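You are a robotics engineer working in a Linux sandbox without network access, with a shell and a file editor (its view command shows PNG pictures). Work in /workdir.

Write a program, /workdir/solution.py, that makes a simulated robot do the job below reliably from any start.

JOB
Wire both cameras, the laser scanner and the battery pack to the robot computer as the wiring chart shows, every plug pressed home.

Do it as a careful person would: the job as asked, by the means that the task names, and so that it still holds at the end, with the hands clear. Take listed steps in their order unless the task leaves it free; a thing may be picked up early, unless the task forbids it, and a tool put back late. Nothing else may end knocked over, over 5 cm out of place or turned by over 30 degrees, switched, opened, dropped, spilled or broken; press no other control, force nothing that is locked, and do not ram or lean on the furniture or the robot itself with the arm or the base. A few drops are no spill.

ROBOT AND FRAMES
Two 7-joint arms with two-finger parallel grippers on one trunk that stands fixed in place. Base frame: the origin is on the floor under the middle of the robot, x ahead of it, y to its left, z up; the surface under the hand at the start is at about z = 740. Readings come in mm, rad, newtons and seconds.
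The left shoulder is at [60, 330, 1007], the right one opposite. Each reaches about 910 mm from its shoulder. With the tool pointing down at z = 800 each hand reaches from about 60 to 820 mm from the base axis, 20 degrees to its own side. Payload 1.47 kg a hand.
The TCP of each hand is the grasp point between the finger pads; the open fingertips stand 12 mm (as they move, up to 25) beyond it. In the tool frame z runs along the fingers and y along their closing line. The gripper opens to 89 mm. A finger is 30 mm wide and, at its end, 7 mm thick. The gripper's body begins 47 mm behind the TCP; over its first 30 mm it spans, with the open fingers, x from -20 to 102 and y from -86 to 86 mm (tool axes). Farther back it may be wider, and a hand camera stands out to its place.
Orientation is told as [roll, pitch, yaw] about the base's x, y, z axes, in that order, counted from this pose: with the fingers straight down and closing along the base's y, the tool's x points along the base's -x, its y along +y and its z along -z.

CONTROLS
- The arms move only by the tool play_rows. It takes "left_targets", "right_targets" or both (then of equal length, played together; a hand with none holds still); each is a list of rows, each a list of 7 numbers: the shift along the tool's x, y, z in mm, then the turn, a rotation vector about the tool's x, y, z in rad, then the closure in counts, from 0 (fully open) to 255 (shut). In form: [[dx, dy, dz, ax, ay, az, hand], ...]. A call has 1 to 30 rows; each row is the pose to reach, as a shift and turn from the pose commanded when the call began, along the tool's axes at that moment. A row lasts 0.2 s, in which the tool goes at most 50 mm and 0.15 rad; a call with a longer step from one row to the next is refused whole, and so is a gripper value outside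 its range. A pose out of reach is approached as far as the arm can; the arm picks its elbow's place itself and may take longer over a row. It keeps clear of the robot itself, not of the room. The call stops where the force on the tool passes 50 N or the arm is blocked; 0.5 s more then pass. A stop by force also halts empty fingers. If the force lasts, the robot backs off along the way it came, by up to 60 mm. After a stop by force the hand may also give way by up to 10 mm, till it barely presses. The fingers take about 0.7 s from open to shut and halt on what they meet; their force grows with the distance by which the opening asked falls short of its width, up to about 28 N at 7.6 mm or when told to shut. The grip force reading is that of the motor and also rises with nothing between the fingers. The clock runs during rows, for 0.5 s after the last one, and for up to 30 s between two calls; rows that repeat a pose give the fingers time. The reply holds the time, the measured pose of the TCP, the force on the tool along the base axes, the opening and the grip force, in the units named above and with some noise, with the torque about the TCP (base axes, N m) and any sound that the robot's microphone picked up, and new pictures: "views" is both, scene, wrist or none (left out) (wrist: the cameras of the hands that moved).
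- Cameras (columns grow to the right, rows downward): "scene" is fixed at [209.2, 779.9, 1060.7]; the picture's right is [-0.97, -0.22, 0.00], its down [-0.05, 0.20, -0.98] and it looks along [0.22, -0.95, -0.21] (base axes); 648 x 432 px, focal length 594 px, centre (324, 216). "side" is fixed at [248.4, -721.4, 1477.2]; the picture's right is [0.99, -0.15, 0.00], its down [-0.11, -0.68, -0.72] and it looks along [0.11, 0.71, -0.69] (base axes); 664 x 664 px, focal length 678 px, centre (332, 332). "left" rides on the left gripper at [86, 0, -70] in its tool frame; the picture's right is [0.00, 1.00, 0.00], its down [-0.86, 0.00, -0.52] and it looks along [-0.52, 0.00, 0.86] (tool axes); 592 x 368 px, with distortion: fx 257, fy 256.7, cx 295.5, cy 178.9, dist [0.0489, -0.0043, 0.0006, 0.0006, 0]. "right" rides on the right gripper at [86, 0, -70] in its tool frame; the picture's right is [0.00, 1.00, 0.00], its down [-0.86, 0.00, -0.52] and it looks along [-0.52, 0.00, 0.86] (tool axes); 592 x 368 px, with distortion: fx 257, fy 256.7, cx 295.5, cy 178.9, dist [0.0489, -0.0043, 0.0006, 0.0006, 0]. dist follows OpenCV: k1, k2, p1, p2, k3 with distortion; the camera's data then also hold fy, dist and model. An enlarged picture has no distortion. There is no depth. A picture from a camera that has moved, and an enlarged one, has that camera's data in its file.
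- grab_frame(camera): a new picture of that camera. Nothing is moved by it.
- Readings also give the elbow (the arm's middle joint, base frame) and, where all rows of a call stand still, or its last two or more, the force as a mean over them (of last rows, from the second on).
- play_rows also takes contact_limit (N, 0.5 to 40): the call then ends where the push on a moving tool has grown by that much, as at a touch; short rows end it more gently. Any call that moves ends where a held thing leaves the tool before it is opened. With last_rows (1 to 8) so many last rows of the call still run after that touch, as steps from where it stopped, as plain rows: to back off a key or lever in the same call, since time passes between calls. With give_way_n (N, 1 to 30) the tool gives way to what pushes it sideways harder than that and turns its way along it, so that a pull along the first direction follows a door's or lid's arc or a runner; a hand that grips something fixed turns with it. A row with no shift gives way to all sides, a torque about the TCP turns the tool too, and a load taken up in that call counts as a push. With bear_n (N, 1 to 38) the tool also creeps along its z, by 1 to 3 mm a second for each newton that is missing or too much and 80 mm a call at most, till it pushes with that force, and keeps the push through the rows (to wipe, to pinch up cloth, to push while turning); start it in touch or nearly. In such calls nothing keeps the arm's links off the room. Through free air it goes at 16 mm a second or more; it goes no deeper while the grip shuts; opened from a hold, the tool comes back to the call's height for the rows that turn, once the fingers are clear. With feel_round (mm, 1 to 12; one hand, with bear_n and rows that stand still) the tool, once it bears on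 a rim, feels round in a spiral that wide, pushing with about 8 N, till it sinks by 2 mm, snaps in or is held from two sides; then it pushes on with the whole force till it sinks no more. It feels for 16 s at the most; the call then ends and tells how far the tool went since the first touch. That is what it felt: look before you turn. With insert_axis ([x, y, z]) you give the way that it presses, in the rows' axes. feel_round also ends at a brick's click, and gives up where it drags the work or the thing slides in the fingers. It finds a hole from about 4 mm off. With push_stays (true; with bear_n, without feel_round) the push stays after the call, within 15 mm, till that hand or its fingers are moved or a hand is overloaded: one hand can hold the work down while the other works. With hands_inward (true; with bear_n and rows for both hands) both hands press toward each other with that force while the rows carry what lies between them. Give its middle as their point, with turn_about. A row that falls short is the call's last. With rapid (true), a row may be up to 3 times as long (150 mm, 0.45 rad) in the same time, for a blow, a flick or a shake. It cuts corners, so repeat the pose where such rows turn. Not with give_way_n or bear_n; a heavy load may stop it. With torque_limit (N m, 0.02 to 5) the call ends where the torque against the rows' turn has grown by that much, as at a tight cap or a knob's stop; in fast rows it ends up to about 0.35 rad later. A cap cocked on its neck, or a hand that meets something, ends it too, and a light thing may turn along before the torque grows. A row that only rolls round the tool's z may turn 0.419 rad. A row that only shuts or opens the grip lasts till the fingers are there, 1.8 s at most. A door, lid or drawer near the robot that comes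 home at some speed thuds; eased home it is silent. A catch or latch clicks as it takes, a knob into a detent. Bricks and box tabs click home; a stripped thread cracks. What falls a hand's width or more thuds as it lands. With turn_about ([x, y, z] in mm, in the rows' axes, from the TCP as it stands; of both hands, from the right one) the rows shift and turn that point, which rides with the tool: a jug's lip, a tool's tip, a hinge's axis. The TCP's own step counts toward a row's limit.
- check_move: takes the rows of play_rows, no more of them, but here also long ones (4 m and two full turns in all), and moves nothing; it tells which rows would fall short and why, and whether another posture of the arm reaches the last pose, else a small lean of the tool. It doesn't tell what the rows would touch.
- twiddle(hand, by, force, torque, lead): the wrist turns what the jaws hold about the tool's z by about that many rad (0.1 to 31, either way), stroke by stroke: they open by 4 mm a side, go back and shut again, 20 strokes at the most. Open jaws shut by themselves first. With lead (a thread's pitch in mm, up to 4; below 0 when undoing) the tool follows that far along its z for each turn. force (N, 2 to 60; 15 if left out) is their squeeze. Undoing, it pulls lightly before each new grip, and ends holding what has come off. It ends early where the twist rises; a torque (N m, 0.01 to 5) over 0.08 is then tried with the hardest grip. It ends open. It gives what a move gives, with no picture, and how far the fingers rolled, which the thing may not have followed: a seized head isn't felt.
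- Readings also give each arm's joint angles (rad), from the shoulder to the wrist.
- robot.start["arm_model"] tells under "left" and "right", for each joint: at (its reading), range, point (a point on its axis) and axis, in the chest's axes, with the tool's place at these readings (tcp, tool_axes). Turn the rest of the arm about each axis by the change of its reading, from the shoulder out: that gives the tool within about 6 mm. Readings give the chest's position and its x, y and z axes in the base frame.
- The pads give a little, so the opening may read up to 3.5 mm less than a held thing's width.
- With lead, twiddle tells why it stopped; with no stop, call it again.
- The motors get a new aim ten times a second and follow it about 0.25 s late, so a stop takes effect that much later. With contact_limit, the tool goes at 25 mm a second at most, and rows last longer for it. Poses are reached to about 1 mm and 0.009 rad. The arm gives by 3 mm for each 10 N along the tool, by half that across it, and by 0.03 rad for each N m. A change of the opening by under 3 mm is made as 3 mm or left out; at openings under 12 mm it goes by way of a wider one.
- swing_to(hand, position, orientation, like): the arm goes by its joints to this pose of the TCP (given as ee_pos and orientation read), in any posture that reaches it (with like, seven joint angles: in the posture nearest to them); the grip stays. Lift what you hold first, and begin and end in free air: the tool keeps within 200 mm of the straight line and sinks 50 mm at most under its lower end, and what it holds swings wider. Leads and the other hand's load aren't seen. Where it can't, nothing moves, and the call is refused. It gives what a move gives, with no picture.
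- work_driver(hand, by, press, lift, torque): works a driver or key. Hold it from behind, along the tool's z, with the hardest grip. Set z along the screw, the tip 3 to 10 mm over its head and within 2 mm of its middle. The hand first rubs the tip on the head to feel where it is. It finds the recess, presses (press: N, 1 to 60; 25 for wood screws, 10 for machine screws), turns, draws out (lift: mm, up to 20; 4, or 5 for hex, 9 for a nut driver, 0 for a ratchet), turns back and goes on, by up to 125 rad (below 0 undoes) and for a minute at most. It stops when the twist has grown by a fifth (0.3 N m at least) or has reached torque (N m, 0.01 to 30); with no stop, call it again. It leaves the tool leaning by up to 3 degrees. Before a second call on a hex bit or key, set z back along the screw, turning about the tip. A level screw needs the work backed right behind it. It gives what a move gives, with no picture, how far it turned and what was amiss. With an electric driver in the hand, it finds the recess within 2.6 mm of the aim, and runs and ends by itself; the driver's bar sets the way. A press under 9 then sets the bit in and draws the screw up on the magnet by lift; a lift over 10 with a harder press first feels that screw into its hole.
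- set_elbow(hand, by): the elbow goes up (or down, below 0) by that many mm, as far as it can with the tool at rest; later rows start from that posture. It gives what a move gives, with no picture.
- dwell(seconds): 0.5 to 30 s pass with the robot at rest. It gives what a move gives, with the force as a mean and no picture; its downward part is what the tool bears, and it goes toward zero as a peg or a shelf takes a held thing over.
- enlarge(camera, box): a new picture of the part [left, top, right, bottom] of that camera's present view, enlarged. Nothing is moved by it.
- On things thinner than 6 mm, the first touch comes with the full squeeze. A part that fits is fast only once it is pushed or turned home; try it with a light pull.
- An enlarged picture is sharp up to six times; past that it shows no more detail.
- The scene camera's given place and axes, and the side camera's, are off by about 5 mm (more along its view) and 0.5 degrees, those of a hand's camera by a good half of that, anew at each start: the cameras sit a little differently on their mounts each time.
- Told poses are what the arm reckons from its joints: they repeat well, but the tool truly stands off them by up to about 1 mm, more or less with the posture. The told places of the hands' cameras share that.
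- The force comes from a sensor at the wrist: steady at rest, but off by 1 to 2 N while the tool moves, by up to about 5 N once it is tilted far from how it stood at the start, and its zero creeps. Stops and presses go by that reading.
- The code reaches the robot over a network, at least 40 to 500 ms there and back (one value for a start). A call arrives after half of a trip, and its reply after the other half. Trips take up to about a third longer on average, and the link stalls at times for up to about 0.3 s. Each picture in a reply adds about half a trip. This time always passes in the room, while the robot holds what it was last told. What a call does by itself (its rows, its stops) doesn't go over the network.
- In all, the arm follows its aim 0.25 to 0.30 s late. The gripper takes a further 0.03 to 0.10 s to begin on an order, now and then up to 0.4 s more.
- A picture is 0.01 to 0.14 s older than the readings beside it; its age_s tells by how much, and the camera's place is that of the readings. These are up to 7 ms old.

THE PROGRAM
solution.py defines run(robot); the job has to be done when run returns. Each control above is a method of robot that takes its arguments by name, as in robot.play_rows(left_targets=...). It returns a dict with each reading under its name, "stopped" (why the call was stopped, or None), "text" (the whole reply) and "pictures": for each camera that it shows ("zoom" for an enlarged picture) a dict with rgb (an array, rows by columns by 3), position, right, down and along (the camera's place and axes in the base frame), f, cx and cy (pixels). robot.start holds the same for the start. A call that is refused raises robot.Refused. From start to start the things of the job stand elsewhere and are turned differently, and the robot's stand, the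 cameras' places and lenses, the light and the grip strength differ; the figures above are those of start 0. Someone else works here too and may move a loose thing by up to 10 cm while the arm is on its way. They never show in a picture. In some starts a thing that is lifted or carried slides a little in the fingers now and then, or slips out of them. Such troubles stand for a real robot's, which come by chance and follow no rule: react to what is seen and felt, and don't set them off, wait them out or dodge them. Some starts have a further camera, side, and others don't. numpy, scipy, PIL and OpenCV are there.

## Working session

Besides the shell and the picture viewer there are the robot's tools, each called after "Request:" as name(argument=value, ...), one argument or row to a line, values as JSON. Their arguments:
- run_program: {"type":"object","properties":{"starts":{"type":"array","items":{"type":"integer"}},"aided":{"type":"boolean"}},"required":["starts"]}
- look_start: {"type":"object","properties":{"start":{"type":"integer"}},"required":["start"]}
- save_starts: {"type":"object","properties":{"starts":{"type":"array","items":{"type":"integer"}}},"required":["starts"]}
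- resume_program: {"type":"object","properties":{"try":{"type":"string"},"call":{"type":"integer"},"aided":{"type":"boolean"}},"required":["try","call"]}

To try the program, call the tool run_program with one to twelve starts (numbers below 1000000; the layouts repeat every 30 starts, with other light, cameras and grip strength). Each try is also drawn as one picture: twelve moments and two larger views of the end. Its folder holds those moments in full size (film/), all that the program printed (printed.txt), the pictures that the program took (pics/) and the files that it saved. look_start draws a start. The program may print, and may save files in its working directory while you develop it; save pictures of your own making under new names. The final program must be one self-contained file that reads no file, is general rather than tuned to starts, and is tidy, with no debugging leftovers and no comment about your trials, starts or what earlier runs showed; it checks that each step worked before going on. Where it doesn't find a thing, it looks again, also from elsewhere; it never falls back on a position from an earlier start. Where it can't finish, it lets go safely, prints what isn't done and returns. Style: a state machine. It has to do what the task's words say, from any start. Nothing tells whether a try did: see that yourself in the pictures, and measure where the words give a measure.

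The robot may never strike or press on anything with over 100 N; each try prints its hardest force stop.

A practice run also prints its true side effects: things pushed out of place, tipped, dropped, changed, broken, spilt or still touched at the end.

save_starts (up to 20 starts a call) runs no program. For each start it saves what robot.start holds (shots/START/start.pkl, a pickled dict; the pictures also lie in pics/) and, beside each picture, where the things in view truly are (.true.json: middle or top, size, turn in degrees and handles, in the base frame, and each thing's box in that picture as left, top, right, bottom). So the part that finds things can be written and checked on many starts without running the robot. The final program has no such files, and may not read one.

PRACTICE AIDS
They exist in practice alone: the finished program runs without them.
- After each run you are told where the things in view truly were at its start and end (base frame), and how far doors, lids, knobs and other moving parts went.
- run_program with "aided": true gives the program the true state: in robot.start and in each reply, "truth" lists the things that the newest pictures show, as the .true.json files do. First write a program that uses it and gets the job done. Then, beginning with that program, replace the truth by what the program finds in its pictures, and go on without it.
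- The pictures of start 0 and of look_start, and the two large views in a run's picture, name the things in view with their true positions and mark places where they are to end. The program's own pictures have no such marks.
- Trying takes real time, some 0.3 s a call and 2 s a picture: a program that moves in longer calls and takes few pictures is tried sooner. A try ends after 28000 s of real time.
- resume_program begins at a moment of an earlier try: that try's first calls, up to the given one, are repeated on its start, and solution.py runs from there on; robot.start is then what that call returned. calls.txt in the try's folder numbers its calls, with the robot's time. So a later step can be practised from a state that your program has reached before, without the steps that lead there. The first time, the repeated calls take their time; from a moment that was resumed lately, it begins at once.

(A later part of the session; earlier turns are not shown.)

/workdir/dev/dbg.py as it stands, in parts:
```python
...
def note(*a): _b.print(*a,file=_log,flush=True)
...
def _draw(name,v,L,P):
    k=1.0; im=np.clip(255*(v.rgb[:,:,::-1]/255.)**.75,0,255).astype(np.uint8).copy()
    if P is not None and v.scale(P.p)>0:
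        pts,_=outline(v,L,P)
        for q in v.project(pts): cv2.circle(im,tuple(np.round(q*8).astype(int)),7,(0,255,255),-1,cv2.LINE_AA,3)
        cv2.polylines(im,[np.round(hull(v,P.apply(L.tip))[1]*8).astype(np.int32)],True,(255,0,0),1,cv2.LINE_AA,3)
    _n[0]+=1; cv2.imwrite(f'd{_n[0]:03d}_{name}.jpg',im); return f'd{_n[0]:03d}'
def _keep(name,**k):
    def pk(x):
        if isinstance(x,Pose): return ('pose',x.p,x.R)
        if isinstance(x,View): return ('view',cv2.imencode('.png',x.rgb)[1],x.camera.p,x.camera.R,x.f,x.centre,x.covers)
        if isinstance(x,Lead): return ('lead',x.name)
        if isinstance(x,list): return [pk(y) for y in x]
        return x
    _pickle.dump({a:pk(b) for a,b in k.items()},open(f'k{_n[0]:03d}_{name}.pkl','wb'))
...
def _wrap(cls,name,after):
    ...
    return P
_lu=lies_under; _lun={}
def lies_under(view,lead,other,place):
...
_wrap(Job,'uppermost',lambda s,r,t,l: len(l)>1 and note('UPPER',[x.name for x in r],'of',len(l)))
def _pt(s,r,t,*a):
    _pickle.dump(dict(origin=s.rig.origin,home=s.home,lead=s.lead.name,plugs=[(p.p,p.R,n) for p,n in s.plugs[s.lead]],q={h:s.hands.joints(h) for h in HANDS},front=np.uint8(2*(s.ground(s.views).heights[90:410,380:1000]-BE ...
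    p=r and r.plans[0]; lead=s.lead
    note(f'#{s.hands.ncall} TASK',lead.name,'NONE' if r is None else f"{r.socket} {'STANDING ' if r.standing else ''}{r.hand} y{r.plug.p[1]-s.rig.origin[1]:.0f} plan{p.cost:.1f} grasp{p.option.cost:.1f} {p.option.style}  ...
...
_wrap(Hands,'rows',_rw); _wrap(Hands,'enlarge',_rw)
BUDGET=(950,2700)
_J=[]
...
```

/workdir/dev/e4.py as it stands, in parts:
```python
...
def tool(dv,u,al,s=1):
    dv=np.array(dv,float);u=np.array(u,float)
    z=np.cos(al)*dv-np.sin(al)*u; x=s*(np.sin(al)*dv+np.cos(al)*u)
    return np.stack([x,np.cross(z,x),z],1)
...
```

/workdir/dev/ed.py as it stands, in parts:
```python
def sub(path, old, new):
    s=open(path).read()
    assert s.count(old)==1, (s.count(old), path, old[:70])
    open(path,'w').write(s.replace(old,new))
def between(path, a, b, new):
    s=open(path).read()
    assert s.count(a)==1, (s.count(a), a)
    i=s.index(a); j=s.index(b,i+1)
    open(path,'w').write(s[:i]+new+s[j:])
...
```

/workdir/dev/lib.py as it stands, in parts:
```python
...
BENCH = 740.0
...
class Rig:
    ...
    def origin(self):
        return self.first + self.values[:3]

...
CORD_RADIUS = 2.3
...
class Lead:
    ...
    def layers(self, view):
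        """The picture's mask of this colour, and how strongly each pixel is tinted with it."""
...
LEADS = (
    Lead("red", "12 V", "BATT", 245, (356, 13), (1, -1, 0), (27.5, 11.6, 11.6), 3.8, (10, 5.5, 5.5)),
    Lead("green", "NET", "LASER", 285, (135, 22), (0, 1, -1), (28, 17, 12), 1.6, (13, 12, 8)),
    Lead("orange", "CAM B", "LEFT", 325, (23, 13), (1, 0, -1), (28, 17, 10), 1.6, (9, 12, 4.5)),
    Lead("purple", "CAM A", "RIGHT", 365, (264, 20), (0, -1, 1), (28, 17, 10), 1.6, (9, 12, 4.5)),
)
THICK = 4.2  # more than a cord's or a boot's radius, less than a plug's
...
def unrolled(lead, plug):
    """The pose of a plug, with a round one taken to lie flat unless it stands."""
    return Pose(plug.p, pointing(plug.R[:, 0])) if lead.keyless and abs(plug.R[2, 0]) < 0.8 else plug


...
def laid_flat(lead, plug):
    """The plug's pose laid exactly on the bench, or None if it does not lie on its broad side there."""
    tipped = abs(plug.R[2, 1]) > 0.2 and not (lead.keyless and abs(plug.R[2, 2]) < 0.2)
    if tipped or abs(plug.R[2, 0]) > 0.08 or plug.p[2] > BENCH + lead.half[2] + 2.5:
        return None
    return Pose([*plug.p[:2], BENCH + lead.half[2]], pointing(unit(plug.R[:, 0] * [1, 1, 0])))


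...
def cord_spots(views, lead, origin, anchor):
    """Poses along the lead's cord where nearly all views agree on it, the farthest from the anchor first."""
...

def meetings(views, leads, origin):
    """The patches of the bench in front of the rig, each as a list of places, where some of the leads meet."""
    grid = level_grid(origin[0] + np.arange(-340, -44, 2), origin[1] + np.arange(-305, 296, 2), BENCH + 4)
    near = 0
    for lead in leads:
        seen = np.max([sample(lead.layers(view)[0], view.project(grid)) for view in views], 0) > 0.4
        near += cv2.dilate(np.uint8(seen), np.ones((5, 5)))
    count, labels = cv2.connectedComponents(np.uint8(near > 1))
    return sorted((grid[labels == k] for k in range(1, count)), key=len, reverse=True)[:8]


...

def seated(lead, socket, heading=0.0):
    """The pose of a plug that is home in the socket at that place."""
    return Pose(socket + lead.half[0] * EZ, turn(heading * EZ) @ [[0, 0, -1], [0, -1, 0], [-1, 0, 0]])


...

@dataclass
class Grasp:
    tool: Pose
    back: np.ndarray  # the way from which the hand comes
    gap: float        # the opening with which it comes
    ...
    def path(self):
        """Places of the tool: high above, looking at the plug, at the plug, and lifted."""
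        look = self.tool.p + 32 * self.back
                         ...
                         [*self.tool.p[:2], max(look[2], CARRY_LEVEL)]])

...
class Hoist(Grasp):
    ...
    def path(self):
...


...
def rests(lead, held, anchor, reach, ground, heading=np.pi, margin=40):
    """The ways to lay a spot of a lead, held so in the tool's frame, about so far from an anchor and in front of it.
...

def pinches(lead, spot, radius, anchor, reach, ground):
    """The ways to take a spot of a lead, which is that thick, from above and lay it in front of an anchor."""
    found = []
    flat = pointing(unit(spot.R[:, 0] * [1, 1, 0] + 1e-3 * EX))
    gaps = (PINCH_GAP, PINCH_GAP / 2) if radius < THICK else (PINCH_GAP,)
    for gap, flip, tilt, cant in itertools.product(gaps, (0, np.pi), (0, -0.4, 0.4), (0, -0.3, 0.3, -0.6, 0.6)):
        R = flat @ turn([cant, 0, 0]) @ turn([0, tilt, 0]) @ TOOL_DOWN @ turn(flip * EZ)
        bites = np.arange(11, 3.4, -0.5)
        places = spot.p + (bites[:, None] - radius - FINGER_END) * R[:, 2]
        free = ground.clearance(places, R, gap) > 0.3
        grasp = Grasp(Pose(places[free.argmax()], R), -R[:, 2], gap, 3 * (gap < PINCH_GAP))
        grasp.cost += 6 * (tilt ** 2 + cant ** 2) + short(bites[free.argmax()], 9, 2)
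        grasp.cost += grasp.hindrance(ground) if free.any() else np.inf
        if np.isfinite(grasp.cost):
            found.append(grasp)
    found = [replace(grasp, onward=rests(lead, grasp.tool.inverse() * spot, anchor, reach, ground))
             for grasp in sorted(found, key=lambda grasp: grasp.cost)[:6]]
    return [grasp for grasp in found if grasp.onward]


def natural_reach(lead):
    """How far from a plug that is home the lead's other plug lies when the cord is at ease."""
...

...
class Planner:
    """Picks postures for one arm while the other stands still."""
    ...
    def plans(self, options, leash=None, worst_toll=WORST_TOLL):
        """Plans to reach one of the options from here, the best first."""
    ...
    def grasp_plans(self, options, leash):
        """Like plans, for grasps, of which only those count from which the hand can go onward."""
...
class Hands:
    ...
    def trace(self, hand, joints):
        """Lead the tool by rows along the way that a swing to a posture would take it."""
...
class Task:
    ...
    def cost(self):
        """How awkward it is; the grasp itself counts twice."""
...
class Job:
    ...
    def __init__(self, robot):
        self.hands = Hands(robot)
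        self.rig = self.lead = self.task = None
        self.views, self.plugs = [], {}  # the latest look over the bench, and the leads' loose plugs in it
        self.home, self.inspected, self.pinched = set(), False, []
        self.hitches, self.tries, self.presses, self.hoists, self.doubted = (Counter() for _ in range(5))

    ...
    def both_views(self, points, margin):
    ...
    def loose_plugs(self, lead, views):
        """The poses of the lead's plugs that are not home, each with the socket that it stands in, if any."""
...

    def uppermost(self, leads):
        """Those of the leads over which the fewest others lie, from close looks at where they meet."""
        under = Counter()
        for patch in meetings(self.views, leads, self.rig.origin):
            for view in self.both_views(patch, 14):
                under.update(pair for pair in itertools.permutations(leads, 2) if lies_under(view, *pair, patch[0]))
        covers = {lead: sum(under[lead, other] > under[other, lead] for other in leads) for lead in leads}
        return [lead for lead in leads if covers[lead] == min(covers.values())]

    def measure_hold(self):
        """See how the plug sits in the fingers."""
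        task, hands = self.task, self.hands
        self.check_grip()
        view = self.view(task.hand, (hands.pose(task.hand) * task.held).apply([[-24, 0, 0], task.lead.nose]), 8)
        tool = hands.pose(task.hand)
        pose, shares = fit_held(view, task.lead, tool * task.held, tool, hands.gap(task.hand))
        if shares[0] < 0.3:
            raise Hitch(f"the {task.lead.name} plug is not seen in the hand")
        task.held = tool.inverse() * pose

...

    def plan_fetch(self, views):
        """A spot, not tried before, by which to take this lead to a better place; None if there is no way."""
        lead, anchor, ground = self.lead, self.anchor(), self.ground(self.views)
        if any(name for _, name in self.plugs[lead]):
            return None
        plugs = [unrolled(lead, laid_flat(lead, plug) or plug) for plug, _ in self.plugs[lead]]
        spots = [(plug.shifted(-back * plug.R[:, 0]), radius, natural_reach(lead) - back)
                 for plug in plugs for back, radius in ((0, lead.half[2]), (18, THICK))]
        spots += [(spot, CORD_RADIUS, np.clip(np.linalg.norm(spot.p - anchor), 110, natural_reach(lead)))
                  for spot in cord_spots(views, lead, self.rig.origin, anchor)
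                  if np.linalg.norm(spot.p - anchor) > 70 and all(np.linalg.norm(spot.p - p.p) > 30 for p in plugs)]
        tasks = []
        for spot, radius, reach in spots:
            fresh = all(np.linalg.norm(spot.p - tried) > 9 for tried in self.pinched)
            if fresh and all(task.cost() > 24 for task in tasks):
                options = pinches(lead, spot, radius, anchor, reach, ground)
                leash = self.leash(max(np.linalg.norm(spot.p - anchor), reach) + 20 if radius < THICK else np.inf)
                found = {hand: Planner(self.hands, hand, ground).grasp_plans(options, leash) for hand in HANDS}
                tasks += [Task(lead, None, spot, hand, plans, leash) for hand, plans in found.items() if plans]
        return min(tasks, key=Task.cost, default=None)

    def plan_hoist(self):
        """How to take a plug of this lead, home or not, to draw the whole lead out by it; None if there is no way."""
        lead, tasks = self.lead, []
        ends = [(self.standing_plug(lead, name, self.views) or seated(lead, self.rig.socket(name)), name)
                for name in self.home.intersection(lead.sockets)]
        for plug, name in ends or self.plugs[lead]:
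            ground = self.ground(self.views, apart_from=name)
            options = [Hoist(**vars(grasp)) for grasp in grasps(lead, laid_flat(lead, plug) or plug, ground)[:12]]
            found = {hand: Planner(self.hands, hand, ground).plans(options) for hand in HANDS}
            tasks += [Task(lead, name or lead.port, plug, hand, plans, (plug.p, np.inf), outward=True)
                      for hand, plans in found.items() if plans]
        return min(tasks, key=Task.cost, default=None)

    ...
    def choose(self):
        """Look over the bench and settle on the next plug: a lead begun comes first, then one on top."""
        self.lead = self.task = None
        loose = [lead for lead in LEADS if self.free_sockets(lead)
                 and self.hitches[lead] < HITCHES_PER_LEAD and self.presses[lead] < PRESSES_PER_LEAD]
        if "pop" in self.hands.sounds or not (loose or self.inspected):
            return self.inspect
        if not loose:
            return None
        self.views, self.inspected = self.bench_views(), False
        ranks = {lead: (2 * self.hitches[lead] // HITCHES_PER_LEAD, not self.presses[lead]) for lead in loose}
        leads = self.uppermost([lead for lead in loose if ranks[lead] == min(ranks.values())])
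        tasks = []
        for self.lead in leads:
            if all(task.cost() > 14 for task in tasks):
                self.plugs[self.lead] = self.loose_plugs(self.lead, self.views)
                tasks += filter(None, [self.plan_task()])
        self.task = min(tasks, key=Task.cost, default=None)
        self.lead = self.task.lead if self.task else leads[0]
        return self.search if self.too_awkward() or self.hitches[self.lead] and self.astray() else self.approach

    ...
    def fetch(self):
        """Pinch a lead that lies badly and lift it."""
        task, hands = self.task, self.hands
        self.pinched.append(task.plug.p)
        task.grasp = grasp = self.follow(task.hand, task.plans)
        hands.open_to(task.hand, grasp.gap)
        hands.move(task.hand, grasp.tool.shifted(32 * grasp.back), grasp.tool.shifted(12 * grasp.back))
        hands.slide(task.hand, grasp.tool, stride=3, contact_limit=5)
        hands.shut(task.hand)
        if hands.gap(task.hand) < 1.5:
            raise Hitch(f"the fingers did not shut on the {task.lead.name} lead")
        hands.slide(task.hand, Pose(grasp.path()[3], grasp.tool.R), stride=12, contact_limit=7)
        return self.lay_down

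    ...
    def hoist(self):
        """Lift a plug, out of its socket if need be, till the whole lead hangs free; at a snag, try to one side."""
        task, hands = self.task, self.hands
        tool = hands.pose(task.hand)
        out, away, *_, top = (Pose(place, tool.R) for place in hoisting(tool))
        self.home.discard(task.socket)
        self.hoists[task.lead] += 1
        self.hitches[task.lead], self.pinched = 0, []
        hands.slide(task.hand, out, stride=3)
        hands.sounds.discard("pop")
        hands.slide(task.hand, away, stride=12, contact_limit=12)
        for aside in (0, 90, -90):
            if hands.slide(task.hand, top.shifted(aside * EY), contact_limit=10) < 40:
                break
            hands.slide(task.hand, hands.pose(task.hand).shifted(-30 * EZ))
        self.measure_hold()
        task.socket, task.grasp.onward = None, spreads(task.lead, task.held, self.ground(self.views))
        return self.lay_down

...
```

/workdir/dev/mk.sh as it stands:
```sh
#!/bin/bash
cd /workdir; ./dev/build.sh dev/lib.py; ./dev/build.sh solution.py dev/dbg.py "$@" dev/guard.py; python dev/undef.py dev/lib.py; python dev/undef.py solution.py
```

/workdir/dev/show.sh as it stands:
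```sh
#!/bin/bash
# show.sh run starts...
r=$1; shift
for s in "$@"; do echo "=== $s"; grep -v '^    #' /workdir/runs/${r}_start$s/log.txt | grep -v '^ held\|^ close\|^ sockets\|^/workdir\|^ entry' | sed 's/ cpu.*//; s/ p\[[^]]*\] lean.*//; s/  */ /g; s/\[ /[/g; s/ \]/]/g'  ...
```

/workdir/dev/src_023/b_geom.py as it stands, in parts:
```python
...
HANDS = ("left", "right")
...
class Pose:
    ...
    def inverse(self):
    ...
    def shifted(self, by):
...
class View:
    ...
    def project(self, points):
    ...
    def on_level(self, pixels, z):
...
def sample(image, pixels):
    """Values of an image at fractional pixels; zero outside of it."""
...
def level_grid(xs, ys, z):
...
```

View /tmp/m.png

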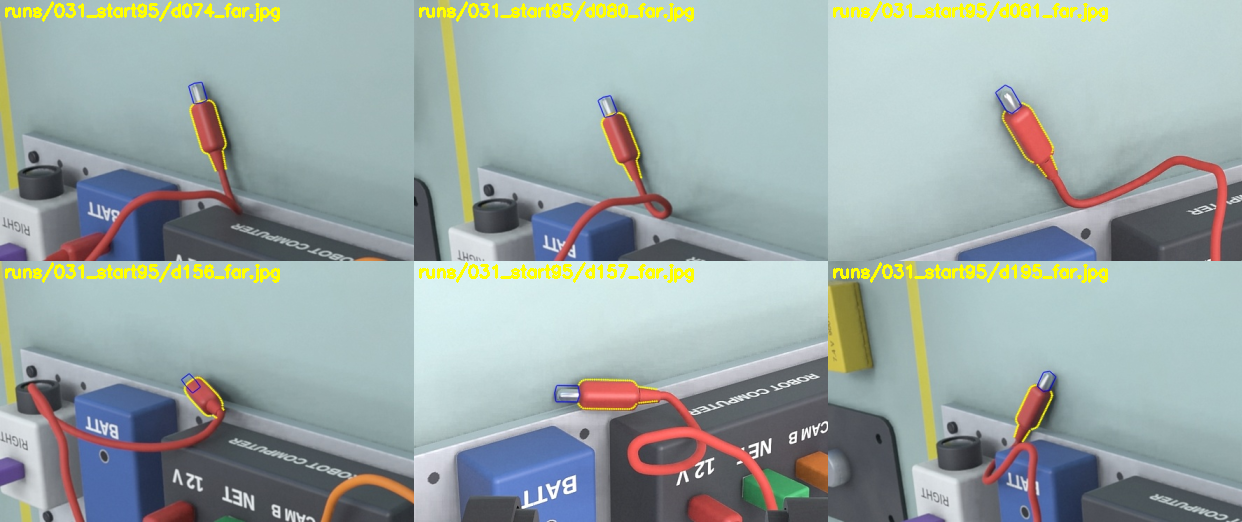

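```bash
cd /workdir; cp -r src dev/src_034; cat dev/ed.py; sed -n 84,114p src/b_geom.py; python - <<'E'
import sys; sys.path.insert(0,'dev'); from ed import *
between(F,'def meetings(','def seated(','''def bench_traces(views, leads, origin):
    """A grid of places on the bench in front of the rig, and for each lead at which of them a view shows it."""
    grid = level_grid(origin[0] + np.arange(-340, -44, 2), origin[1] + np.arange(-305, 296, 2), BENCH + 4)
    return grid, [np.max([sample(lead.layers(view)[0], view.project(grid)) for view in views], 0) > 0.4
                  for lead in leads]


def meetings(views, leads, origin):
    """The patches of the bench in front of the rig, each as a list of places, where some of the leads meet."""
    grid, traces = bench_traces(views, leads, origin)
    near = sum(cv2.dilate(np.uint8(trace), np.ones((5, 5))) for trace in traces)
    count, labels = cv2.connectedComponents(np.uint8(near > 1))
    return sorted((grid[labels == k] for k in range(1, count)), key=len, reverse=True)[:8]


def underpass(view, lead, other, place):
    """Where a close view of a place shows the lead cut in two by the other, as a list of one place or none."""
    scale = view.scale(place)

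    def disc(size):
        return cv2.getStructuringElement(cv2.MORPH_ELLIPSE, 2 * (2 * round(size * scale / 2) + 1,))

    solid = cv2.morphologyEx(lead.layers(view)[0], cv2.MORPH_CLOSE, disc(1.2))
    _, labels, sizes, _ = cv2.connectedComponentsWithStats(np.uint8(solid))
    cord = cv2.morphologyEx(other.layers(view)[0], cv2.MORPH_OPEN, disc(2))
    pieces = [k for k in np.unique(labels[cv2.dilate(cord, disc(4)) > 0])
              if k and sizes[k, cv2.CC_STAT_AREA] > 20 * scale ** 2]
    if len(pieces) < 2:
        return []
    apart = np.sort([cv2.distanceTransform(np.uint8(labels != k), cv2.DIST_L2, 5) for k in pieces], 0)[1]
    return [view.on_level(np.array(cv2.minMaxLoc(apart)[2]), place[2])]


''')
sub(G,'''def pinches(lead, spot, radius, anchor, reach, ground):
    """The ways to take a spot of a lead, which is that thick, from above and lay it in front of an anchor."""''','''def pinches(lead, spot, radius, anchor, reach, heading, ground):
    """The ways to take a spot of a lead, which is that thick, from above and lay it out from an anchor."""''')
sub(G,'rests(lead, grasp.tool.inverse() * spot, anchor, reach, ground))','rests(lead, grasp.tool.inverse() * spot, anchor, reach, ground, heading))')
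between(J,'    def uppermost(','    def measure_hold(','''    def underpasses(self, leads):
        """For each pair of the leads: the places where close looks show the first to pass under the second."""
        under = {pair: [] for pair in itertools.permutations(leads, 2)}
        for patch in meetings(self.views, leads, self.rig.origin):
            for view in self.both_views(patch, 14):
                for pair in under:
                    under[pair] += underpass(view, *pair, patch[0])
        return {(lead, other): places for (lead, other), places in under.items()
                if 3 * len(places) > len(under[other, lead])}

''')
between(J,'    def plan_fetch(','    def plan_hoist(','''    def fetches(self, spot, radius, anchor, reach, heading, leash):
        """For each hand that can: the task of laying a spot of this lead so far from an anchor and that way."""
        ground = self.ground(self.views)
        options = pinches(self.lead, spot, radius, anchor, reach, heading, ground)
        found = {hand: Planner(self.hands, hand, ground).grasp_plans(options, leash) for hand in HANDS}
        return [Task(self.lead, None, spot, hand, plans, leash) for hand, plans in found.items() if plans]

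    def plan_fetch(self, views):
        """How to take this lead to a better place, by a new spot and each time another way; None if it cannot be."""
        lead, anchor = self.lead, self.anchor()
        if any(name for _, name in self.plugs[lead]):
            return None
        plugs = [unrolled(lead, laid_flat(lead, plug) or plug) for plug, _ in self.plugs[lead]]
        spots = [(plug.shifted(-back * plug.R[:, 0]), radius, natural_reach(lead) - back)
                 for plug in plugs for back, radius in ((0, lead.half[2]), (18, THICK))]
        spots += [(spot, CORD_RADIUS, np.clip(np.linalg.norm(spot.p - anchor), 110, natural_reach(lead)))
                  for spot in cord_spots(views, lead, self.rig.origin, anchor)
                  if np.linalg.norm(spot.p - anchor) > 70 and all(np.linalg.norm(spot.p - p.p) > 30 for p in plugs)]
        tasks, (aside, stretch) = [], FETCH_WAYS[len(self.pinched[lead]) % len(FETCH_WAYS)]
        for spot, radius, reach in spots:
            fresh = all(np.linalg.norm(spot.p - tried) > 9 for tried in self.pinched[lead])
            if fresh and all(task.cost() > 24 for task in tasks):
                leash = self.leash(max(np.linalg.norm(spot.p - anchor), reach) + 20 if radius < THICK else np.inf)
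                tasks += self.fetches(spot, radius, anchor, stretch * reach, np.pi + aside, leash)
        return min(tasks, key=Task.cost, default=None)

    def plan_untwist(self, under):
        """How to part two leads that are wound round each other; None if there are none or there is no way.

        One of them has an end that lies on top and has crossed toward the rig.  It is laid back toward the robot.
        """
        tasks = []
        for self.lead, other in under:
            grid, (trace,) = bench_traces(self.views, [other], self.rig.origin)
            if (other, self.lead) in under and trace.any():
                pivot, crossing = np.median(under[self.lead, other], 0), np.median(under[other, self.lead], 0)
                for plug, _ in self.loose_plugs(self.lead, self.views):
                    end, beside = plug.p - pivot, min(grid[trace], key=lambda place: np.linalg.norm(place - plug.p))
                    if (plug.p - crossing) @ (crossing - pivot) > 0 and np.cross(end, beside - pivot)[2] * end[1] > 0:
                        heading = np.arctan2(end[1], end[0]) + np.copysign(0.7, end[1])
                        tasks += self.fetches(unrolled(self.lead, plug), self.lead.half[2], pivot,
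                                              np.linalg.norm(end), heading, self.leash())
        return min(tasks, key=Task.cost, default=None)

''')
sub(J,'''        leads = self.uppermost([lead for lead in loose if ranks[lead] == min(ranks.values())])
        tasks = []
''','''        leads = [lead for lead in loose if ranks[lead] == min(ranks.values())]
        under = self.underpasses(leads)
        covers = {lead: sum(lower is lead for lower, _ in under) for lead in leads}
        self.task = self.plan_untwist(under) if min(covers.values()) else None
        if self.task:
            self.lead = self.task.lead
            self.hitches[self.lead] += 1
            return self.fetch
        tasks, leads = [], [lead for lead in leads if covers[lead] == min(covers.values())]
''')
sub(J,'self.home, self.inspected, self.pinched = set(), False, []','self.home, self.inspected, self.pinched = set(), False, {lead: [] for lead in LEADS}')
sub(J,'self.pinched.append(task.plug.p)','self.pinched[task.lead].append(task.plug.p)')
sub(J,'self.hitches[task.lead], self.pinched = 0, []','self.hitches[task.lead], self.pinched[task.lead] = 0, []')
sub(J,'''

@dataclass
class Task:''','''
# How a lead is laid out, time after time: how far round from straight ahead of its socket, and how much longer.
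FETCH_WAYS = ((0, 1), (0.7, 1.12), (-0.7, 1.12))


@dataclass
class Task:''')
between(D,'_lu=lies_under','def _pt(','''_lu=underpass; _lun={}
def underpass(view,lead,other,place):
    r=_lu(view,lead,other,place)
    if id(view) not in _lun: _lun[id(view)]=(view,_draw('meet',view,None,None)); _keep('meet',views=[view],place=place)
    if r: note('  under',lead.name,other.name,_lun[id(view)][1],r[0]-_J[0].rig.origin)
    return r
_wrap(Job,'underpasses',lambda s,r,t,l: len(l)>1 and note('UPPER',[a.name+'<'+b.name for a,b in r],'of',len(l)))
_wrap(Job,'plan_untwist',lambda s,r,t,u: note(f'#{s.hands.ncall} UNTWIST',r and (r.lead.name,r.hand,r.plug.p-s.rig.origin,round(r.cost(),1),[o.tool.p-s.rig.origin for o in r.plans[0].option.onward][:2])))
''')
sub(D,'BUDGET=(950,2700)','BUDGET=(1400,3600)')
E
./dev/mk.sh
```

```text
def sub(path, old, new):
    s=open(path).read()
    assert s.count(old)==1, (s.count(old), path, old[:70])
    open(path,'w').write(s.replace(old,new))
def between(path, a, b, new):
    s=open(path).read()
    assert s.count(a)==1, (s.count(a), a)
    i=s.index(a); j=s.index(b,i+1)
    open(path,'w').write(s[:i]+new+s[j:])
J,G,F,H,C,E,D='src/j_job.py','src/g_plan.py','src/f_plug.py','src/h_hands.py','src/c_arm.py','src/e_rig.py','dev/dbg.py'
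            flat = bent / (1 + self.dist[0] * r2 + self.dist[1] * r2 ** 2)
        return unit(np.concatenate([flat, np.ones_like(flat[..., :1])], -1)) @ self.camera.R.T

    def on_level(self, pixels, z):
        rays = self.rays(pixels)
        return self.camera.p + rays * (z - self.camera.p[2]) / np.minimum(rays[..., 2:], -1e-3)

    def scale(self, point):
        """Pixels to the mm at that point."""
        return self.f[0] / ((point - self.camera.p) @ self.camera.R[:, 2])

    def shows(self, pixels, margin=0):
        return ((pixels >= margin) & (pixels <= self.size - 1 - margin)).all(-1)


def sample(image, pixels):
    """Values of an image at fractional pixels; zero outside of it."""
    pixels = np.clip(np.asarray(pixels, np.float32), -9, 9000)
    flat = pixels.reshape(-1, 2)
    count = len(flat)
    grid = np.zeros((-(-count // 1024) * 1024, 2), np.float32)
    grid[:count] = flat
    values = cv2.remap(image, grid.reshape(-1, 1024, 2), None, cv2.INTER_LINEAR)
    return values.reshape(-1, *image.shape[2:])[:count].reshape(pixels.shape[:-1] + image.shape[2:])


def level_grid(xs, ys, z):
    x, y = np.meshgrid(xs, ys, indexing="ij")
    return np.stack([x, y, np.full(x.shape, float(z))], -1)


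unused []
unused methods []
long []
```

Request:
run_program(
  starts=[125,155,185],
)

```text
start 125: the program ran to its end; ended at 736 s after 634 calls; force stops 0; side effects: none; picture: runs/035_start125/film.png
truly, at the start (base frame, mm): green lead middle [476.0, 90.0, 743.0]; green plug middle [471.0, 258.0, 746.0], turned 2.0 degrees; green plug middle [481.0, -77.0, 746.0], turned 2.0 degrees; red lead middle [511.0, 139.0, 743.0]; red plug middle [518.0, 285.0, 746.0], turned 1.0 degrees; red plug middle [507.0, -4.0, 746.0], turned 6.0 degrees; orange lead middle [500.0, -16.0, 743.0]; orange plug middle [492.0, 168.0, 746.0], turned 4.0 degrees; orange plug middle [513.0, -200.0, 745.0], turned 3.0 degrees; purple lead middle [388.0, 40.0, 743.0]; purple plug middle [385.0, 245.0, 745.0], turned 1.0 degrees; purple plug middle [391.0, -166.0, 745.0], turned 1.0 degrees; drive unit middle [437.0, -282.0, 771.0], turned -90.0 degrees; battery middle [545.0, -280.0, 751.0], turned -86.0 degrees; drive unit middle [437.0, -368.0, 771.0], turned -90.0 degrees
truly, at the end (base frame, mm): green lead middle [647.0, 136.0, 870.0]; green plug middle [611.0, 201.0, 791.0], turned 90.0 degrees; green plug middle [625.0, 54.0, 801.0], turned -91.0 degrees; red lead middle [635.0, -31.0, 875.0]; red plug middle [624.0, 18.0, 803.0], turned 88.0 degrees; red plug middle [614.0, -56.0, 796.0], turned -89.0 degrees; orange lead middle [653.0, 164.0, 868.0]; orange plug middle [639.0, 276.0, 803.0], turned -91.0 degrees; orange plug middle [624.0, 90.0, 803.0], turned -90.0 degrees; purple lead middle [651.0, -7.0, 887.0]; purple plug middle [625.0, 126.0, 803.0], turned 90.0 degrees; purple plug middle [639.0, -133.0, 803.0], turned -90.0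 degrees; drive unit middle [437.0, -282.0, 771.0], turned -90.0 degrees; battery middle [545.0, -280.0, 751.0], turned -86.0 degrees; drive unit middle [437.0, -368.0, 771.0], turned -90.0 degrees; motor board middle [545.0, -360.0, 751.0], turned -93.0 degrees
take: the fingers have too little of the orange plug
carry: the right arm finds no way
All eight plugs are home.

start 155: the program ran to its end; ended at 769 s after 573 calls; force stops 0; side effects: none; picture: runs/035_start155/film.png
truly, at the start (base frame, mm): green lead middle [476.0, 90.0, 743.0]; green plug middle [471.0, 258.0, 746.0], turned 2.0 degrees; green plug middle [481.0, -77.0, 746.0], turned 2.0 degrees; red lead middle [511.0, 140.0, 743.0]; red plug middle [518.0, 285.0, 746.0], turned 1.0 degrees; red plug middle [507.0, -4.0, 746.0], turned 6.0 degrees; orange lead middle [500.0, -16.0, 743.0]; orange plug middle [492.0, 168.0, 746.0], turned 4.0 degrees; orange plug middle [513.0, -200.0, 745.0], turned 3.0 degrees; purple lead middle [388.0, 40.0, 743.0]; purple plug middle [385.0, 245.0, 745.0], turned 1.0 degrees; purple plug middle [391.0, -165.0, 745.0], turned 1.0 degrees; drive unit middle [438.0, -282.0, 771.0], turned -90.0 degrees; battery middle [545.0, -280.0, 751.0], turned -86.0 degrees; drive unit middle [438.0, -368.0, 771.0], turned -90.0 degrees
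truly, at the end (base frame, mm): green lead middle [639.0, 118.0, 873.0]; green plug middle [611.0, 200.0, 791.0], turned 89.0 degrees; green plug middle [625.0, 54.0, 801.0], turned -89.0 degrees; red lead middle [640.0, -32.0, 871.0]; red plug middle [625.0, 18.0, 802.0], turned 96.0 degrees; red plug middle [614.0, -56.0, 796.0], turned -87.0 degrees; orange lead middle [627.0, 185.0, 893.0]; orange plug middle [625.0, 90.0, 803.0], turned 90.0 degrees; orange plug middle [639.0, 277.0, 802.0], turned -89.0 degrees; purple lead middle [637.0, 1.0, 890.0]; purple plug middle [625.0, 126.0, 803.0], turned 90.0 degrees; purple plug middle [639.0, -133.0, 803.0], turned -90.0 degrees; drive unit middle [438.0, -282.0, 771.0], turned -90.0 degrees; battery middle [545.0, -280.0, 751.0], turned -86.0 degrees; drive unit middle [438.0, -368.0, 771.0], turned -90.0 degrees; motor board middle [545.0, -360.0, 751.0], turned -93.0 degrees
approach: there is no room to take the green plug from here
take: the fingers have too little of the orange plug
All eight plugs are home.

start 185: the program ran to its end; ended at 556 s after 513 calls; force stops 0; side effects: none; picture: runs/035_start185/film.png
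truly, at the start (base frame, mm): green lead middle [476.0, 90.0, 743.0]; green plug middle [471.0, 258.0, 746.0], turned 2.0 degrees; green plug middle [481.0, -77.0, 746.0], turned 2.0 degrees; red lead middle [511.0, 140.0, 743.0]; red plug middle [518.0, 285.0, 746.0], turned 1.0 degrees; red plug middle [507.0, -4.0, 746.0], turned 6.0 degrees; orange lead middle [500.0, -16.0, 743.0]; orange plug middle [492.0, 168.0, 746.0], turned 4.0 degrees; orange plug middle [513.0, -200.0, 745.0], turned 3.0 degrees; purple lead middle [388.0, 40.0, 743.0]; purple plug middle [385.0, 245.0, 745.0], turned 1.0 degrees; purple plug middle [391.0, -165.0, 745.0], turned 1.0 degrees; drive unit middle [438.0, -282.0, 771.0], turned -90.0 degrees; battery middle [545.0, -280.0, 751.0], turned -86.0 degrees; drive unit middle [438.0, -368.0, 771.0], turned -90.0 degrees; motor board middle [545.0, -360.0, 751.0], turned -93.0 degrees
truly, at the end (base frame, mm): green lead middle [626.0, 131.0, 881.0]; green plug middle [611.0, 200.0, 791.0], turned 91.0 degrees; green plug middle [625.0, 54.0, 801.0], turned -90.0 degrees; red lead middle [621.0, -29.0, 879.0]; red plug middle [624.0, 18.0, 802.0], turned 91.0 degrees; red plug middle [615.0, -56.0, 796.0], turned -151.0 degrees; orange lead middle [629.0, 194.0, 890.0]; orange plug middle [638.0, 277.0, 803.0], turned 91.0 degrees; orange plug middle [625.0, 90.0, 803.0], turned -91.0 degrees; purple lead middle [637.0, 1.0, 890.0]; purple plug middle [625.0, 126.0, 803.0], turned 92.0 degrees; purple plug middle [639.0, -133.0, 803.0], turned -89.0 degrees; drive unit middle [438.0, -282.0, 771.0], turned -90.0 degrees; battery middle [545.0, -280.0, 751.0], turned -86.0 degrees; drive unit middle [438.0, -368.0, 771.0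], turned -90.0 degrees; motor board middle [545.0, -360.0, 751.0], turned -93.0 degrees
take: the fingers have too little of the orange plug
All eight plugs are home.
```

```bash
cd /workdir; for s in 125 155 185; do dev/show.sh 035 $s | grep -v 'standing\|REFUSED\|^ under\|^ press 1 SNAP' | cut -c1-150; done
```

```text
=== 125
UPPER ['red<orange', 'orange<red'] of 4
 plug green p[-144.4 -147.3 745.6] d[3 -100 0] roll-0 [0.91, 0.93] d007
 plug green p[-154. 184.3 746.1] d[-3 100 1] roll-0 [0.75, 0.87] d009
#41 TASK green NET right y-147 plan7.1 grasp0.9 (-1, 80)
 plug green p[-133.2 171.1 747.5] d[-89 44 -7] roll-1 [0.74, 0.9] d014
#86 TASK green LASER left y171 plan33.6 grasp21.9 (1, 55)
 plug green p[-133.5 170.3 746.5] d[-90 44 -6] roll2 [0.9, 0.93] d016
#98 TASK green LASER left y170 plan33.1 grasp21.9 (1, 55)
#98 TASK green None left y170 plan1.3 grasp0.0 ()
#98 DONE search
#104 DONE fetch
#107 DONE lay_down
 plug green p[-184.6 72.8 745.9] d[-100 1 -5] roll-1 [0.94, 0.94] d018
#116 TASK green LASER left y73 plan5.5 grasp1.6 (1, 55)
 press 1 press at [-0.2 -0.4 2.6] 2.8@2 3.8@4 6.2@4 7.2@7 7.8@10 8.2@13 8.5@16 8.9@19 9.2@22 end [0.3 -0.3] [-0.3 0.9]
 press 1 press at [0.3 -0.1 -9.2] 9.2@13 9.2@17 9.3@20 9.4@24 9.5@28 end [-0.8 0.3] [-2.6 -0.]
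 press 1 push_home at [-1.3 0. -9.3] 9.2@13 9.2@15 9.3@21 9.4@22 9.7@26 11.3@28 end [-3. -0.4] [-4.3 0.2]
 PUSH_HOME True
UPPER ['red<orange', 'orange<red'] of 3
 plug purple p[-239.3 174.3 744.3] d[-1 100 1] roll0 [0.9, 0.99] d030
 plug purple p[-233.3 -237.7 743.5] d[1 -100 0] roll-0 [0.89, 0.84] d032
#188 TASK purple RIGHT right y-238 plan7.3 grasp0.1 (-1, 72)
 plug purple p[-172.3 33. 744.4] d[-77 64 0] roll-0 [0.96, 0.99] d037
#231 TASK purple CAM A right y33 plan3.5 grasp0.1 (-1, 72)
UPPER ['red<orange', 'orange<red'] of 2
 plug red p[-107.1 213.4 746.5] d[-3 100 1] roll-2 [0.81, 0.88] d046
 plug red p[-118.2 -75.9 745.7] d[10 -99 -1] roll2 [0.94, 0.92] d048
 plug orange p[-112. -272.3 744.4] d[8 -100 1] roll-0 [0.89, 0.97] d050
 plug orange p[-131.5 97.5 745.4] d[-8 100 -1] roll0 [0.92, 0.96] d052
#281 UNTWIST ('red', 'right', array([-118.2, -75.9, 745.7]), np.float64(3.4), [array([-185.9, -54.9, 773.]), array([-205.1, -35.9, 773.])])
#288 DONE fetch
#292 DONE lay_down
UPPER ['red<orange'] of 2
 plug orange p[-112. -271.2 743.8] d[4 -100 0] roll0 [0.88, 0.93] d056
 plug orange p[-117.5 98.4 744.8] d[-24 97 -1] roll-0 [0.96, 0.97] d058
#305 TASK orange LEFT left y98 plan25.6 grasp12.0 (1, 35)
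 plug orange p[-112.5 -271.3 744.2] d[4 -100 1] roll-0 [0.87, 0.98] d060
 plug orange p[-117.8 98.2 745.4] d[-24 97 -2] roll-0 [0.82, 0.87] d062
#319 TASK orange LEFT left y98 plan25.6 grasp12.0 (1, 35)
#319 TASK orange None right y-271 plan5.0 grasp0.0 ()
#319 DONE search
#330 DONE fetch
#335 DONE lay_down
UPPER ['red<orange'] of 2
 plug orange p[-233.2 -8.9 746.] d[-95 29 -8] roll0 [0.96, 0.95] d070
 plug orange p[-124.5 152.8 745.7] d[-67 74 -2] roll2 [0.81, 0.94] d072
#353 TASK orange CAM B left y153 plan11.9 grasp6.5 (-1, 80)
!! take: the fingers have too little of the orange plug
#369 DONE lay_down
UPPER ['red<orange', 'orange<red'] of 2
 plug red p[-185.3 -58.8 745.] d[-58 -82 0] roll-1 [0.87, 0.93] d080
 plug red p[-104.6 211.4 745.4] d[-7 100 1] roll-2 [0.92, 0.96] d082
 plug orange p[-209.7 19. 744.4] d[-99 -16 -2] roll1 [0.97, 0.96] d084
 plug orange p[-232.1 -10.5 745.1] d[-92 38 -8] roll-0 [0.95, 0.92] d086
#389 UNTWIST None
 plug red p[-185.3 -58.8 745.] d[-58 -82 0] roll-1 [0.87, 0.93] d088
 plug red p[-104.6 211.4 745.4] d[-7 100 0] roll-2 [0.92, 0.96] d090
#393 TASK red 12 V left y211 plan7.9 grasp0.9 (-1, 72)
 plug red p[-163.6 -79.6 745.6] d[-100 6 0] roll3 [0.83, 0.82] d095
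#438 TASK red BATT right y-80 plan42.4 grasp35.6 (1, 55)
 plug red p[-163.7 -79.1 745.3] d[-100 6 0] roll-2 [0.81, 0.82] d097
#449 TASK red BATT right y-79 plan42.4 grasp35.6 (1, 55)
#449 TASK red None left y-79 plan3.9 grasp1.6 ()
#449 DONE search
#457 DONE fetch
#460 DONE lay_down
 plug red p[-174. -137.9 745.9] d[-99 -15 0] roll12 [0.93, 0.91] d099
#469 TASK red BATT right y-138 plan5.7 grasp0.6 (-1, 72)
 plug orange p[-174.2 -12. 744.9] d[-37 93 0] roll-1 [0.89, 0.94] d104
 plug orange p[-99.6 5. 746.6] d[-70 70 -13] roll-1 [0.93, 0.96] d106
#512 TASK orange CAM B right y5 plan5.6 grasp2.8 (-1, 80)
!! carry: the right arm finds no way
#525 DONE lay_down
 plug orange p[-211.5 18.8 744.2] d[-99 -13 0] roll0 [0.92, 0.93] d110
 plug orange p[-206.2 -46.4 744.2] d[-99 16 0] roll-1 [0.93, 0.88] d112
#538 TASK orange CAM B left y-46 plan3.9 grasp0.1 (-1, 72)
 plug orange p[-147.6 52. 748.2] d[-97 -24 0] roll90 [0.87, 0.92] d117
#579 TASK orange LEFT left y52 plan30.6 grasp4.1 (-1, 80)
INSPECT home ['12 V', 'BATT', 'CAM A', 'CAM B', 'LASER', 'LEFT', 'NET', 'RIGHT']
!! All eight plugs are home.
real 1201
=== 155
UPPER ['red<orange', 'orange<red'] of 4
 plug green p[-144.5 -147.9 746.] d[3 -100 0] roll-0 [0.84, 0.7] d009
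 plug green p[-154. 183.7 745.8] d[-3 100 1] roll0 [0.86, 0.9] d011
#39 TASK green NET left y-148 plan4.3 grasp0.9 (-1, 80)
 fail d013 [[0.72], [0.93]] 
!! approach: there is no room to take the green plug from here
UPPER ['red<orange', 'orange<red'] of 4
 plug green p[-153.6 183.2 746.3] d[-3 100 1] roll0 [0.84, 0.91] d024
 plug green p[-144.1 -148.1 747.] d[3 -100 1] roll-0 [0.89, 0.85] d026
#65 TASK green LASER left y183 plan6.7 grasp1.1 (1, 35)
 plug green p[-135.2 -101.9 753.8] d[-40 -84 -37] roll10 [0.89, 0.79] d031
#105 TASK green NET left y-102 plan2.1 grasp0.0 (-1, 72)
UPPER ['red<orange', 'orange<red'] of 3
 plug purple p[-239.7 173.2 744.8] d[-2 100 1] roll0 [0.87, 0.97] d040
 plug purple p[-233.4 -238.6 744.6] d[2 -100 1] roll-0 [0.95, 0.89] d042
#150 TASK purple RIGHT right y-239 plan6.4 grasp0.1 (-1, 72)
 plug purple p[-172.8 38.2 746.3] d[-76 65 0] roll-1 [0.46, 0.56] d047
#192 TASK purple CAM A right y38 plan3.6 grasp0.1 (-1, 72)
UPPER ['red<orange', 'orange<red'] of 2
 plug red p[-118.1 -76. 746.3] d[10 -99 -2] roll2 [0.38, 0.24] d056
 plug red p[-106.9 213.1 746.7] d[-3 100 0] roll-1 [0.05, 0.21] d058
 plug orange p[-111.7 -272.6 744.6] d[6 -100 0] roll-0 [0.65, 0.37] d060
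 plug orange p[-132.5 97.3 746.1] d[-7 100 -3] roll0 [0.22, 0.37] d062
#242 UNTWIST ('red', 'left', array([-118.1, -76. , 746.3]), np.float64(7.2), [array([-184.9, -55.6, 776.3]), array([-203.9, -37.1, 776.3])])
#249 DONE fetch
#252 DONE lay_down
UPPER ['red<orange'] of 2
 plug orange p[-111.9 -272.4 745.] d[5 -100 0] roll-0 [0.54, 0.24] d070
 plug orange p[-119.1 97. 746.1] d[-25 97 -2] roll-0 [0.28, 0.45] d072
#269 TASK orange LEFT left y97 plan22.2 grasp12.0 (1, 35)
 plug orange p[-112.2 -273.1 743.6] d[5 -100 0] roll-0 [0.65, 0.64] d074
 plug orange p[-119.4 97. 745.2] d[-24 97 -2] roll-0 [0.67, 0.79] d076
#281 TASK orange LEFT left y97 plan22.2 grasp12.0 (1, 35)
#281 TASK orange None right y-273 plan5.1 grasp0.0 ()
#281 DONE search
#292 DONE fetch
#297 DONE lay_down
UPPER ['red<orange'] of 2
 plug orange p[-124.9 152.4 746.4] d[-68 74 -2] roll-1 [0.53, 0.65] d086
 plug orange p[-223.8 9.3 746.9] d[-87 48 -7] roll0 [0.85, 0.85] d088
#317 TASK orange CAM B left y152 plan11.7 grasp6.5 (-1, 80)
!! take: the fingers have too little of the orange plug
#333 DONE lay_down
UPPER ['red<orange', 'orange<red'] of 2
 plug red p[-104.7 211.1 747.4] d[-5 100 1] roll-1 [0.12, 0.32] d098
 plug red p[-186.6 -58.3 747.2] d[-56 -83 0] roll-1 [0.62, 0.65] d100
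 plug orange p[-223.6 3.5 747.7] d[-78 63 -8] roll0 [0.77, 0.78] d102
 plug orange p[-205.7 31.9 746.8] d[-100 -3 -2] roll1 [0.83, 0.86] d104
#355 UNTWIST None
 plug red p[-104.7 211.1 747.4] d[-6 100 1] roll-1 [0.12, 0.33] d106
 plug red p[-186.6 -58.4 747.2] d[-56 -83 0] roll-1 [0.59, 0.63] d108
#359 TASK red 12 V left y211 plan7.9 grasp0.9 (-1, 72)
 plug red p[-162.4 -71.9 746.4] d[-99 11 0] roll9 [0.8, 0.79] d113
#403 TASK red BATT right y-72 plan42.4 grasp35.6 (1, 55)
 plug red p[-163.1 -71.8 746.] d[-99 11 0] roll-1 [0.79, 0.79] d115
#414 TASK red BATT right y-72 plan42.3 grasp35.6 (1, 55)
#414 TASK red None left y-72 plan4.0 grasp1.6 ()
#414 DONE search
#422 DONE fetch
#425 DONE lay_down
 plug red p[-174.9 -139.6 746.5] d[-98 -21 0] roll13 [0.9, 0.87] d117
#434 TASK red BATT right y-140 plan5.6 grasp0.9 (-1, 80)
 plug orange p[-163.2 -2.8 746.2] d[-19 98 1] roll-0 [0.53, 0.58] d122
 plug orange p[-91.9 0.5 748.7] d[-66 72 -20] roll-1 [0.59, 0.61] d124
#477 TASK orange LEFT left y-3 plan12.4 grasp4.0 (-1, 62)
 plug orange p[-66.1 25.6 757.6] d[-67 31 -68] roll-2 [0.52, 0.71] d129
#518 TASK orange CAM B right y26 plan3.3 grasp0.7 (-1, 80)
INSPECT home ['12 V', 'BATT', 'CAM A', 'CAM B', 'LASER', 'LEFT', 'NET', 'RIGHT']
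!! All eight plugs are home.
real 1170
=== 185
UPPER ['red<orange', 'orange<red'] of 4
 plug green p[-144. -148.1 746.6] d[3 -100 1] roll0 [0.93, 0.94] d009
 plug green p[-153.1 183. 745.5] d[-3 100 1] roll0 [0.97, 0.93] d011
#42 TASK green NET right y-148 plan7.1 grasp0.9 (-1, 80)
 plug green p[-130.1 162.5 747.3] d[-91 40 -11] roll-0 [0.91, 0.94] d016
#86 TASK green LASER right y163 plan13.4 grasp2.6 (-1, 80)
 press 1 MISS at [0.1 -0.7 2.6] 3.2@2 3.2@3 3.4@6 3.5@7 3.5@10 3.5@12 end [1.4 -0.1] [-0.1 -1.1]
 press 2 SNAP at [1. -0.8 2.5] 2.0@2 3.3@5 4.2@6 6.6@6 6.9@7 7.4@10 8.0@13 8.3@14 12.7@11 12.8@14 12.8@17 end [0.3 0.] [0.4 0.1]
UPPER ['red<orange', 'orange<red'] of 3
 plug purple p[-239. 172.7 745.] d[-2 100 1] roll0 [0.87, 0.96] d032
 plug purple p[-233.2 -238.1 746.1] d[1 -100 1] roll-0 [0.87, 0.71] d034
#152 TASK purple RIGHT right y-238 plan7.2 grasp0.1 (-1, 72)
 plug purple p[-172.9 33.5 745.4] d[-76 65 0] roll0 [0.97, 0.98] d039
#195 TASK purple CAM A right y33 plan3.5 grasp0.1 (-1, 72)
UPPER ['red<orange', 'orange<red'] of 2
 plug red p[-106.9 211.9 745.5] d[-3 100 0] roll-2 [0.8, 0.9] d052
 plug red p[-118.5 -77.3 746.4] d[10 -100 0] roll2 [0.69, 0.63] d054
 plug orange p[-112.2 -272.9 745.8] d[6 -100 0] roll0 [0.57, 0.34] d056
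 plug orange p[-127. 96.2 745.4] d[0 100 -3] roll0 [0.78, 0.86] d058
#250 UNTWIST ('red', 'right', array([-118.5, -77.3, 746.4]), np.float64(3.4), [array([-186.2, -56.2, 773.7]), array([-205.3, -37.2, 773.7])])
#257 DONE fetch
#261 DONE lay_down
UPPER ['red<orange'] of 2
 plug orange p[-112. 97. 745.2] d[-18 98 0] roll0 [0.88, 0.89] d062
 plug orange p[-111.9 -272.2 745.9] d[4 -100 0] roll-0 [0.62, 0.44] d064
#274 TASK orange CAM B right y97 plan10.2 grasp6.5 (-1, 80)
!! take: the fingers have too little of the orange plug
#289 DONE lay_down
UPPER ['red<orange'] of 2
 plug orange p[-113.3 -263.8 746.2] d[-19 -98 0] roll-0 [0.7, 0.48] d070
 plug orange p[-212. 24.3 746.] d[-99 16 -3] roll0 [0.95, 0.93] d072
#304 TASK orange CAM B right y-264 plan6.8 grasp0.1 (-1, 72)
 plug orange p[-209.7 52.4 745.1] d[-89 -46 0] roll0 [0.97, 0.98] d077
#348 TASK orange LEFT left y52 plan7.6 grasp2.9 (1, 45)
 plug red p[-103.9 209.9 745.8] d[-7 100 1] roll-2 [0.57, 0.74] d082
 plug red p[-184.8 -57.7 746.2] d[-59 -81 0] roll-1 [0.88, 0.88] d084
#389 TASK red 12 V left y210 plan7.3 grasp0.9 (-1, 72)
 plug red p[-156.8 -94.4 751.5] d[-83 51 -24] roll42 [0.94, 0.97] d089
#432 TASK red BATT right y-94 plan3.0 grasp0.0 (-1, 72)
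INSPECT home ['12 V', 'BATT', 'CAM A', 'CAM B', 'LASER', 'LEFT', 'NET', 'RIGHT']
!! All eight plugs are home.
real 934
```

```bash
cd /workdir; for s in 125 155 185; do grep -v '^    #' runs/035_start$s/log.txt | grep -B3 -A1 'too little' | cut -c1-200; done; python dev/mont.py /tmp/m.png 3 0.7 runs/035_start125/d07[45]_*.jpg runs/035_start125/d072_*.jpg runs/035_start185/d06[267]_*.jpg
```

```text
#353 TASK orange CAM B left y153 plan11.9 grasp6.5 (-1, 80) p[-3.7 -0.2 25.2] lean-79.1 yaw0.2 roll11.9 cpu1.6
 close p[-124.6  152.6  744.6] d[-67  74   0] roll0 cost6.5 (-1, 80) p[-3.5  0.  26.2] lean-80.0 yaw0.0 roll10.0 [0.96]  d074
 held p[-4.6  0.2 26.9] lean-79.8 yaw0.0 roll7.2 area 13 gap 17.5 [0.83]  d075
!! take: the fingers have too little of the orange plug
#369 DONE lay_down
#317 TASK orange CAM B left y152 plan11.7 grasp6.5 (-1, 80) p[-3.5  0.  26.3] lean-78.9 yaw0.2 roll9.3 cpu1.4
 close p[-126.1  152.4  746.4] d[-68  73   0] roll0 cost6.5 (-1, 80) p[-3.5  0.  26.2] lean-80.0 yaw0.0 roll10.0 [0.88]  d090
 held p[-3.9  0.3 27.2] lean-78.6 yaw0.0 roll7.8 area 11 gap 17.6 [0.7]  d091
!! take: the fingers have too little of the orange plug
#333 DONE lay_down
#274 TASK orange CAM B right y97 plan10.2 grasp6.5 (-1, 80) p[-3.5  0.  26.3] lean-80.1 yaw-0.0 roll10.1 cpu2.3
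 close p[-112.5   97.9  745.3] d[-18  98   0] roll0 cost6.5 (-1, 80) p[-3.5  0.  26.2] lean-80.0 yaw0.0 roll10.0 [0.94]  d066
 held p[-4.1  0.4 26.9] lean-79.4 yaw0.4 roll7.0 area 13 gap 17.6 [0.8]  d067
!! take: the fingers have too little of the orange plug
#289 DONE lay_down
```

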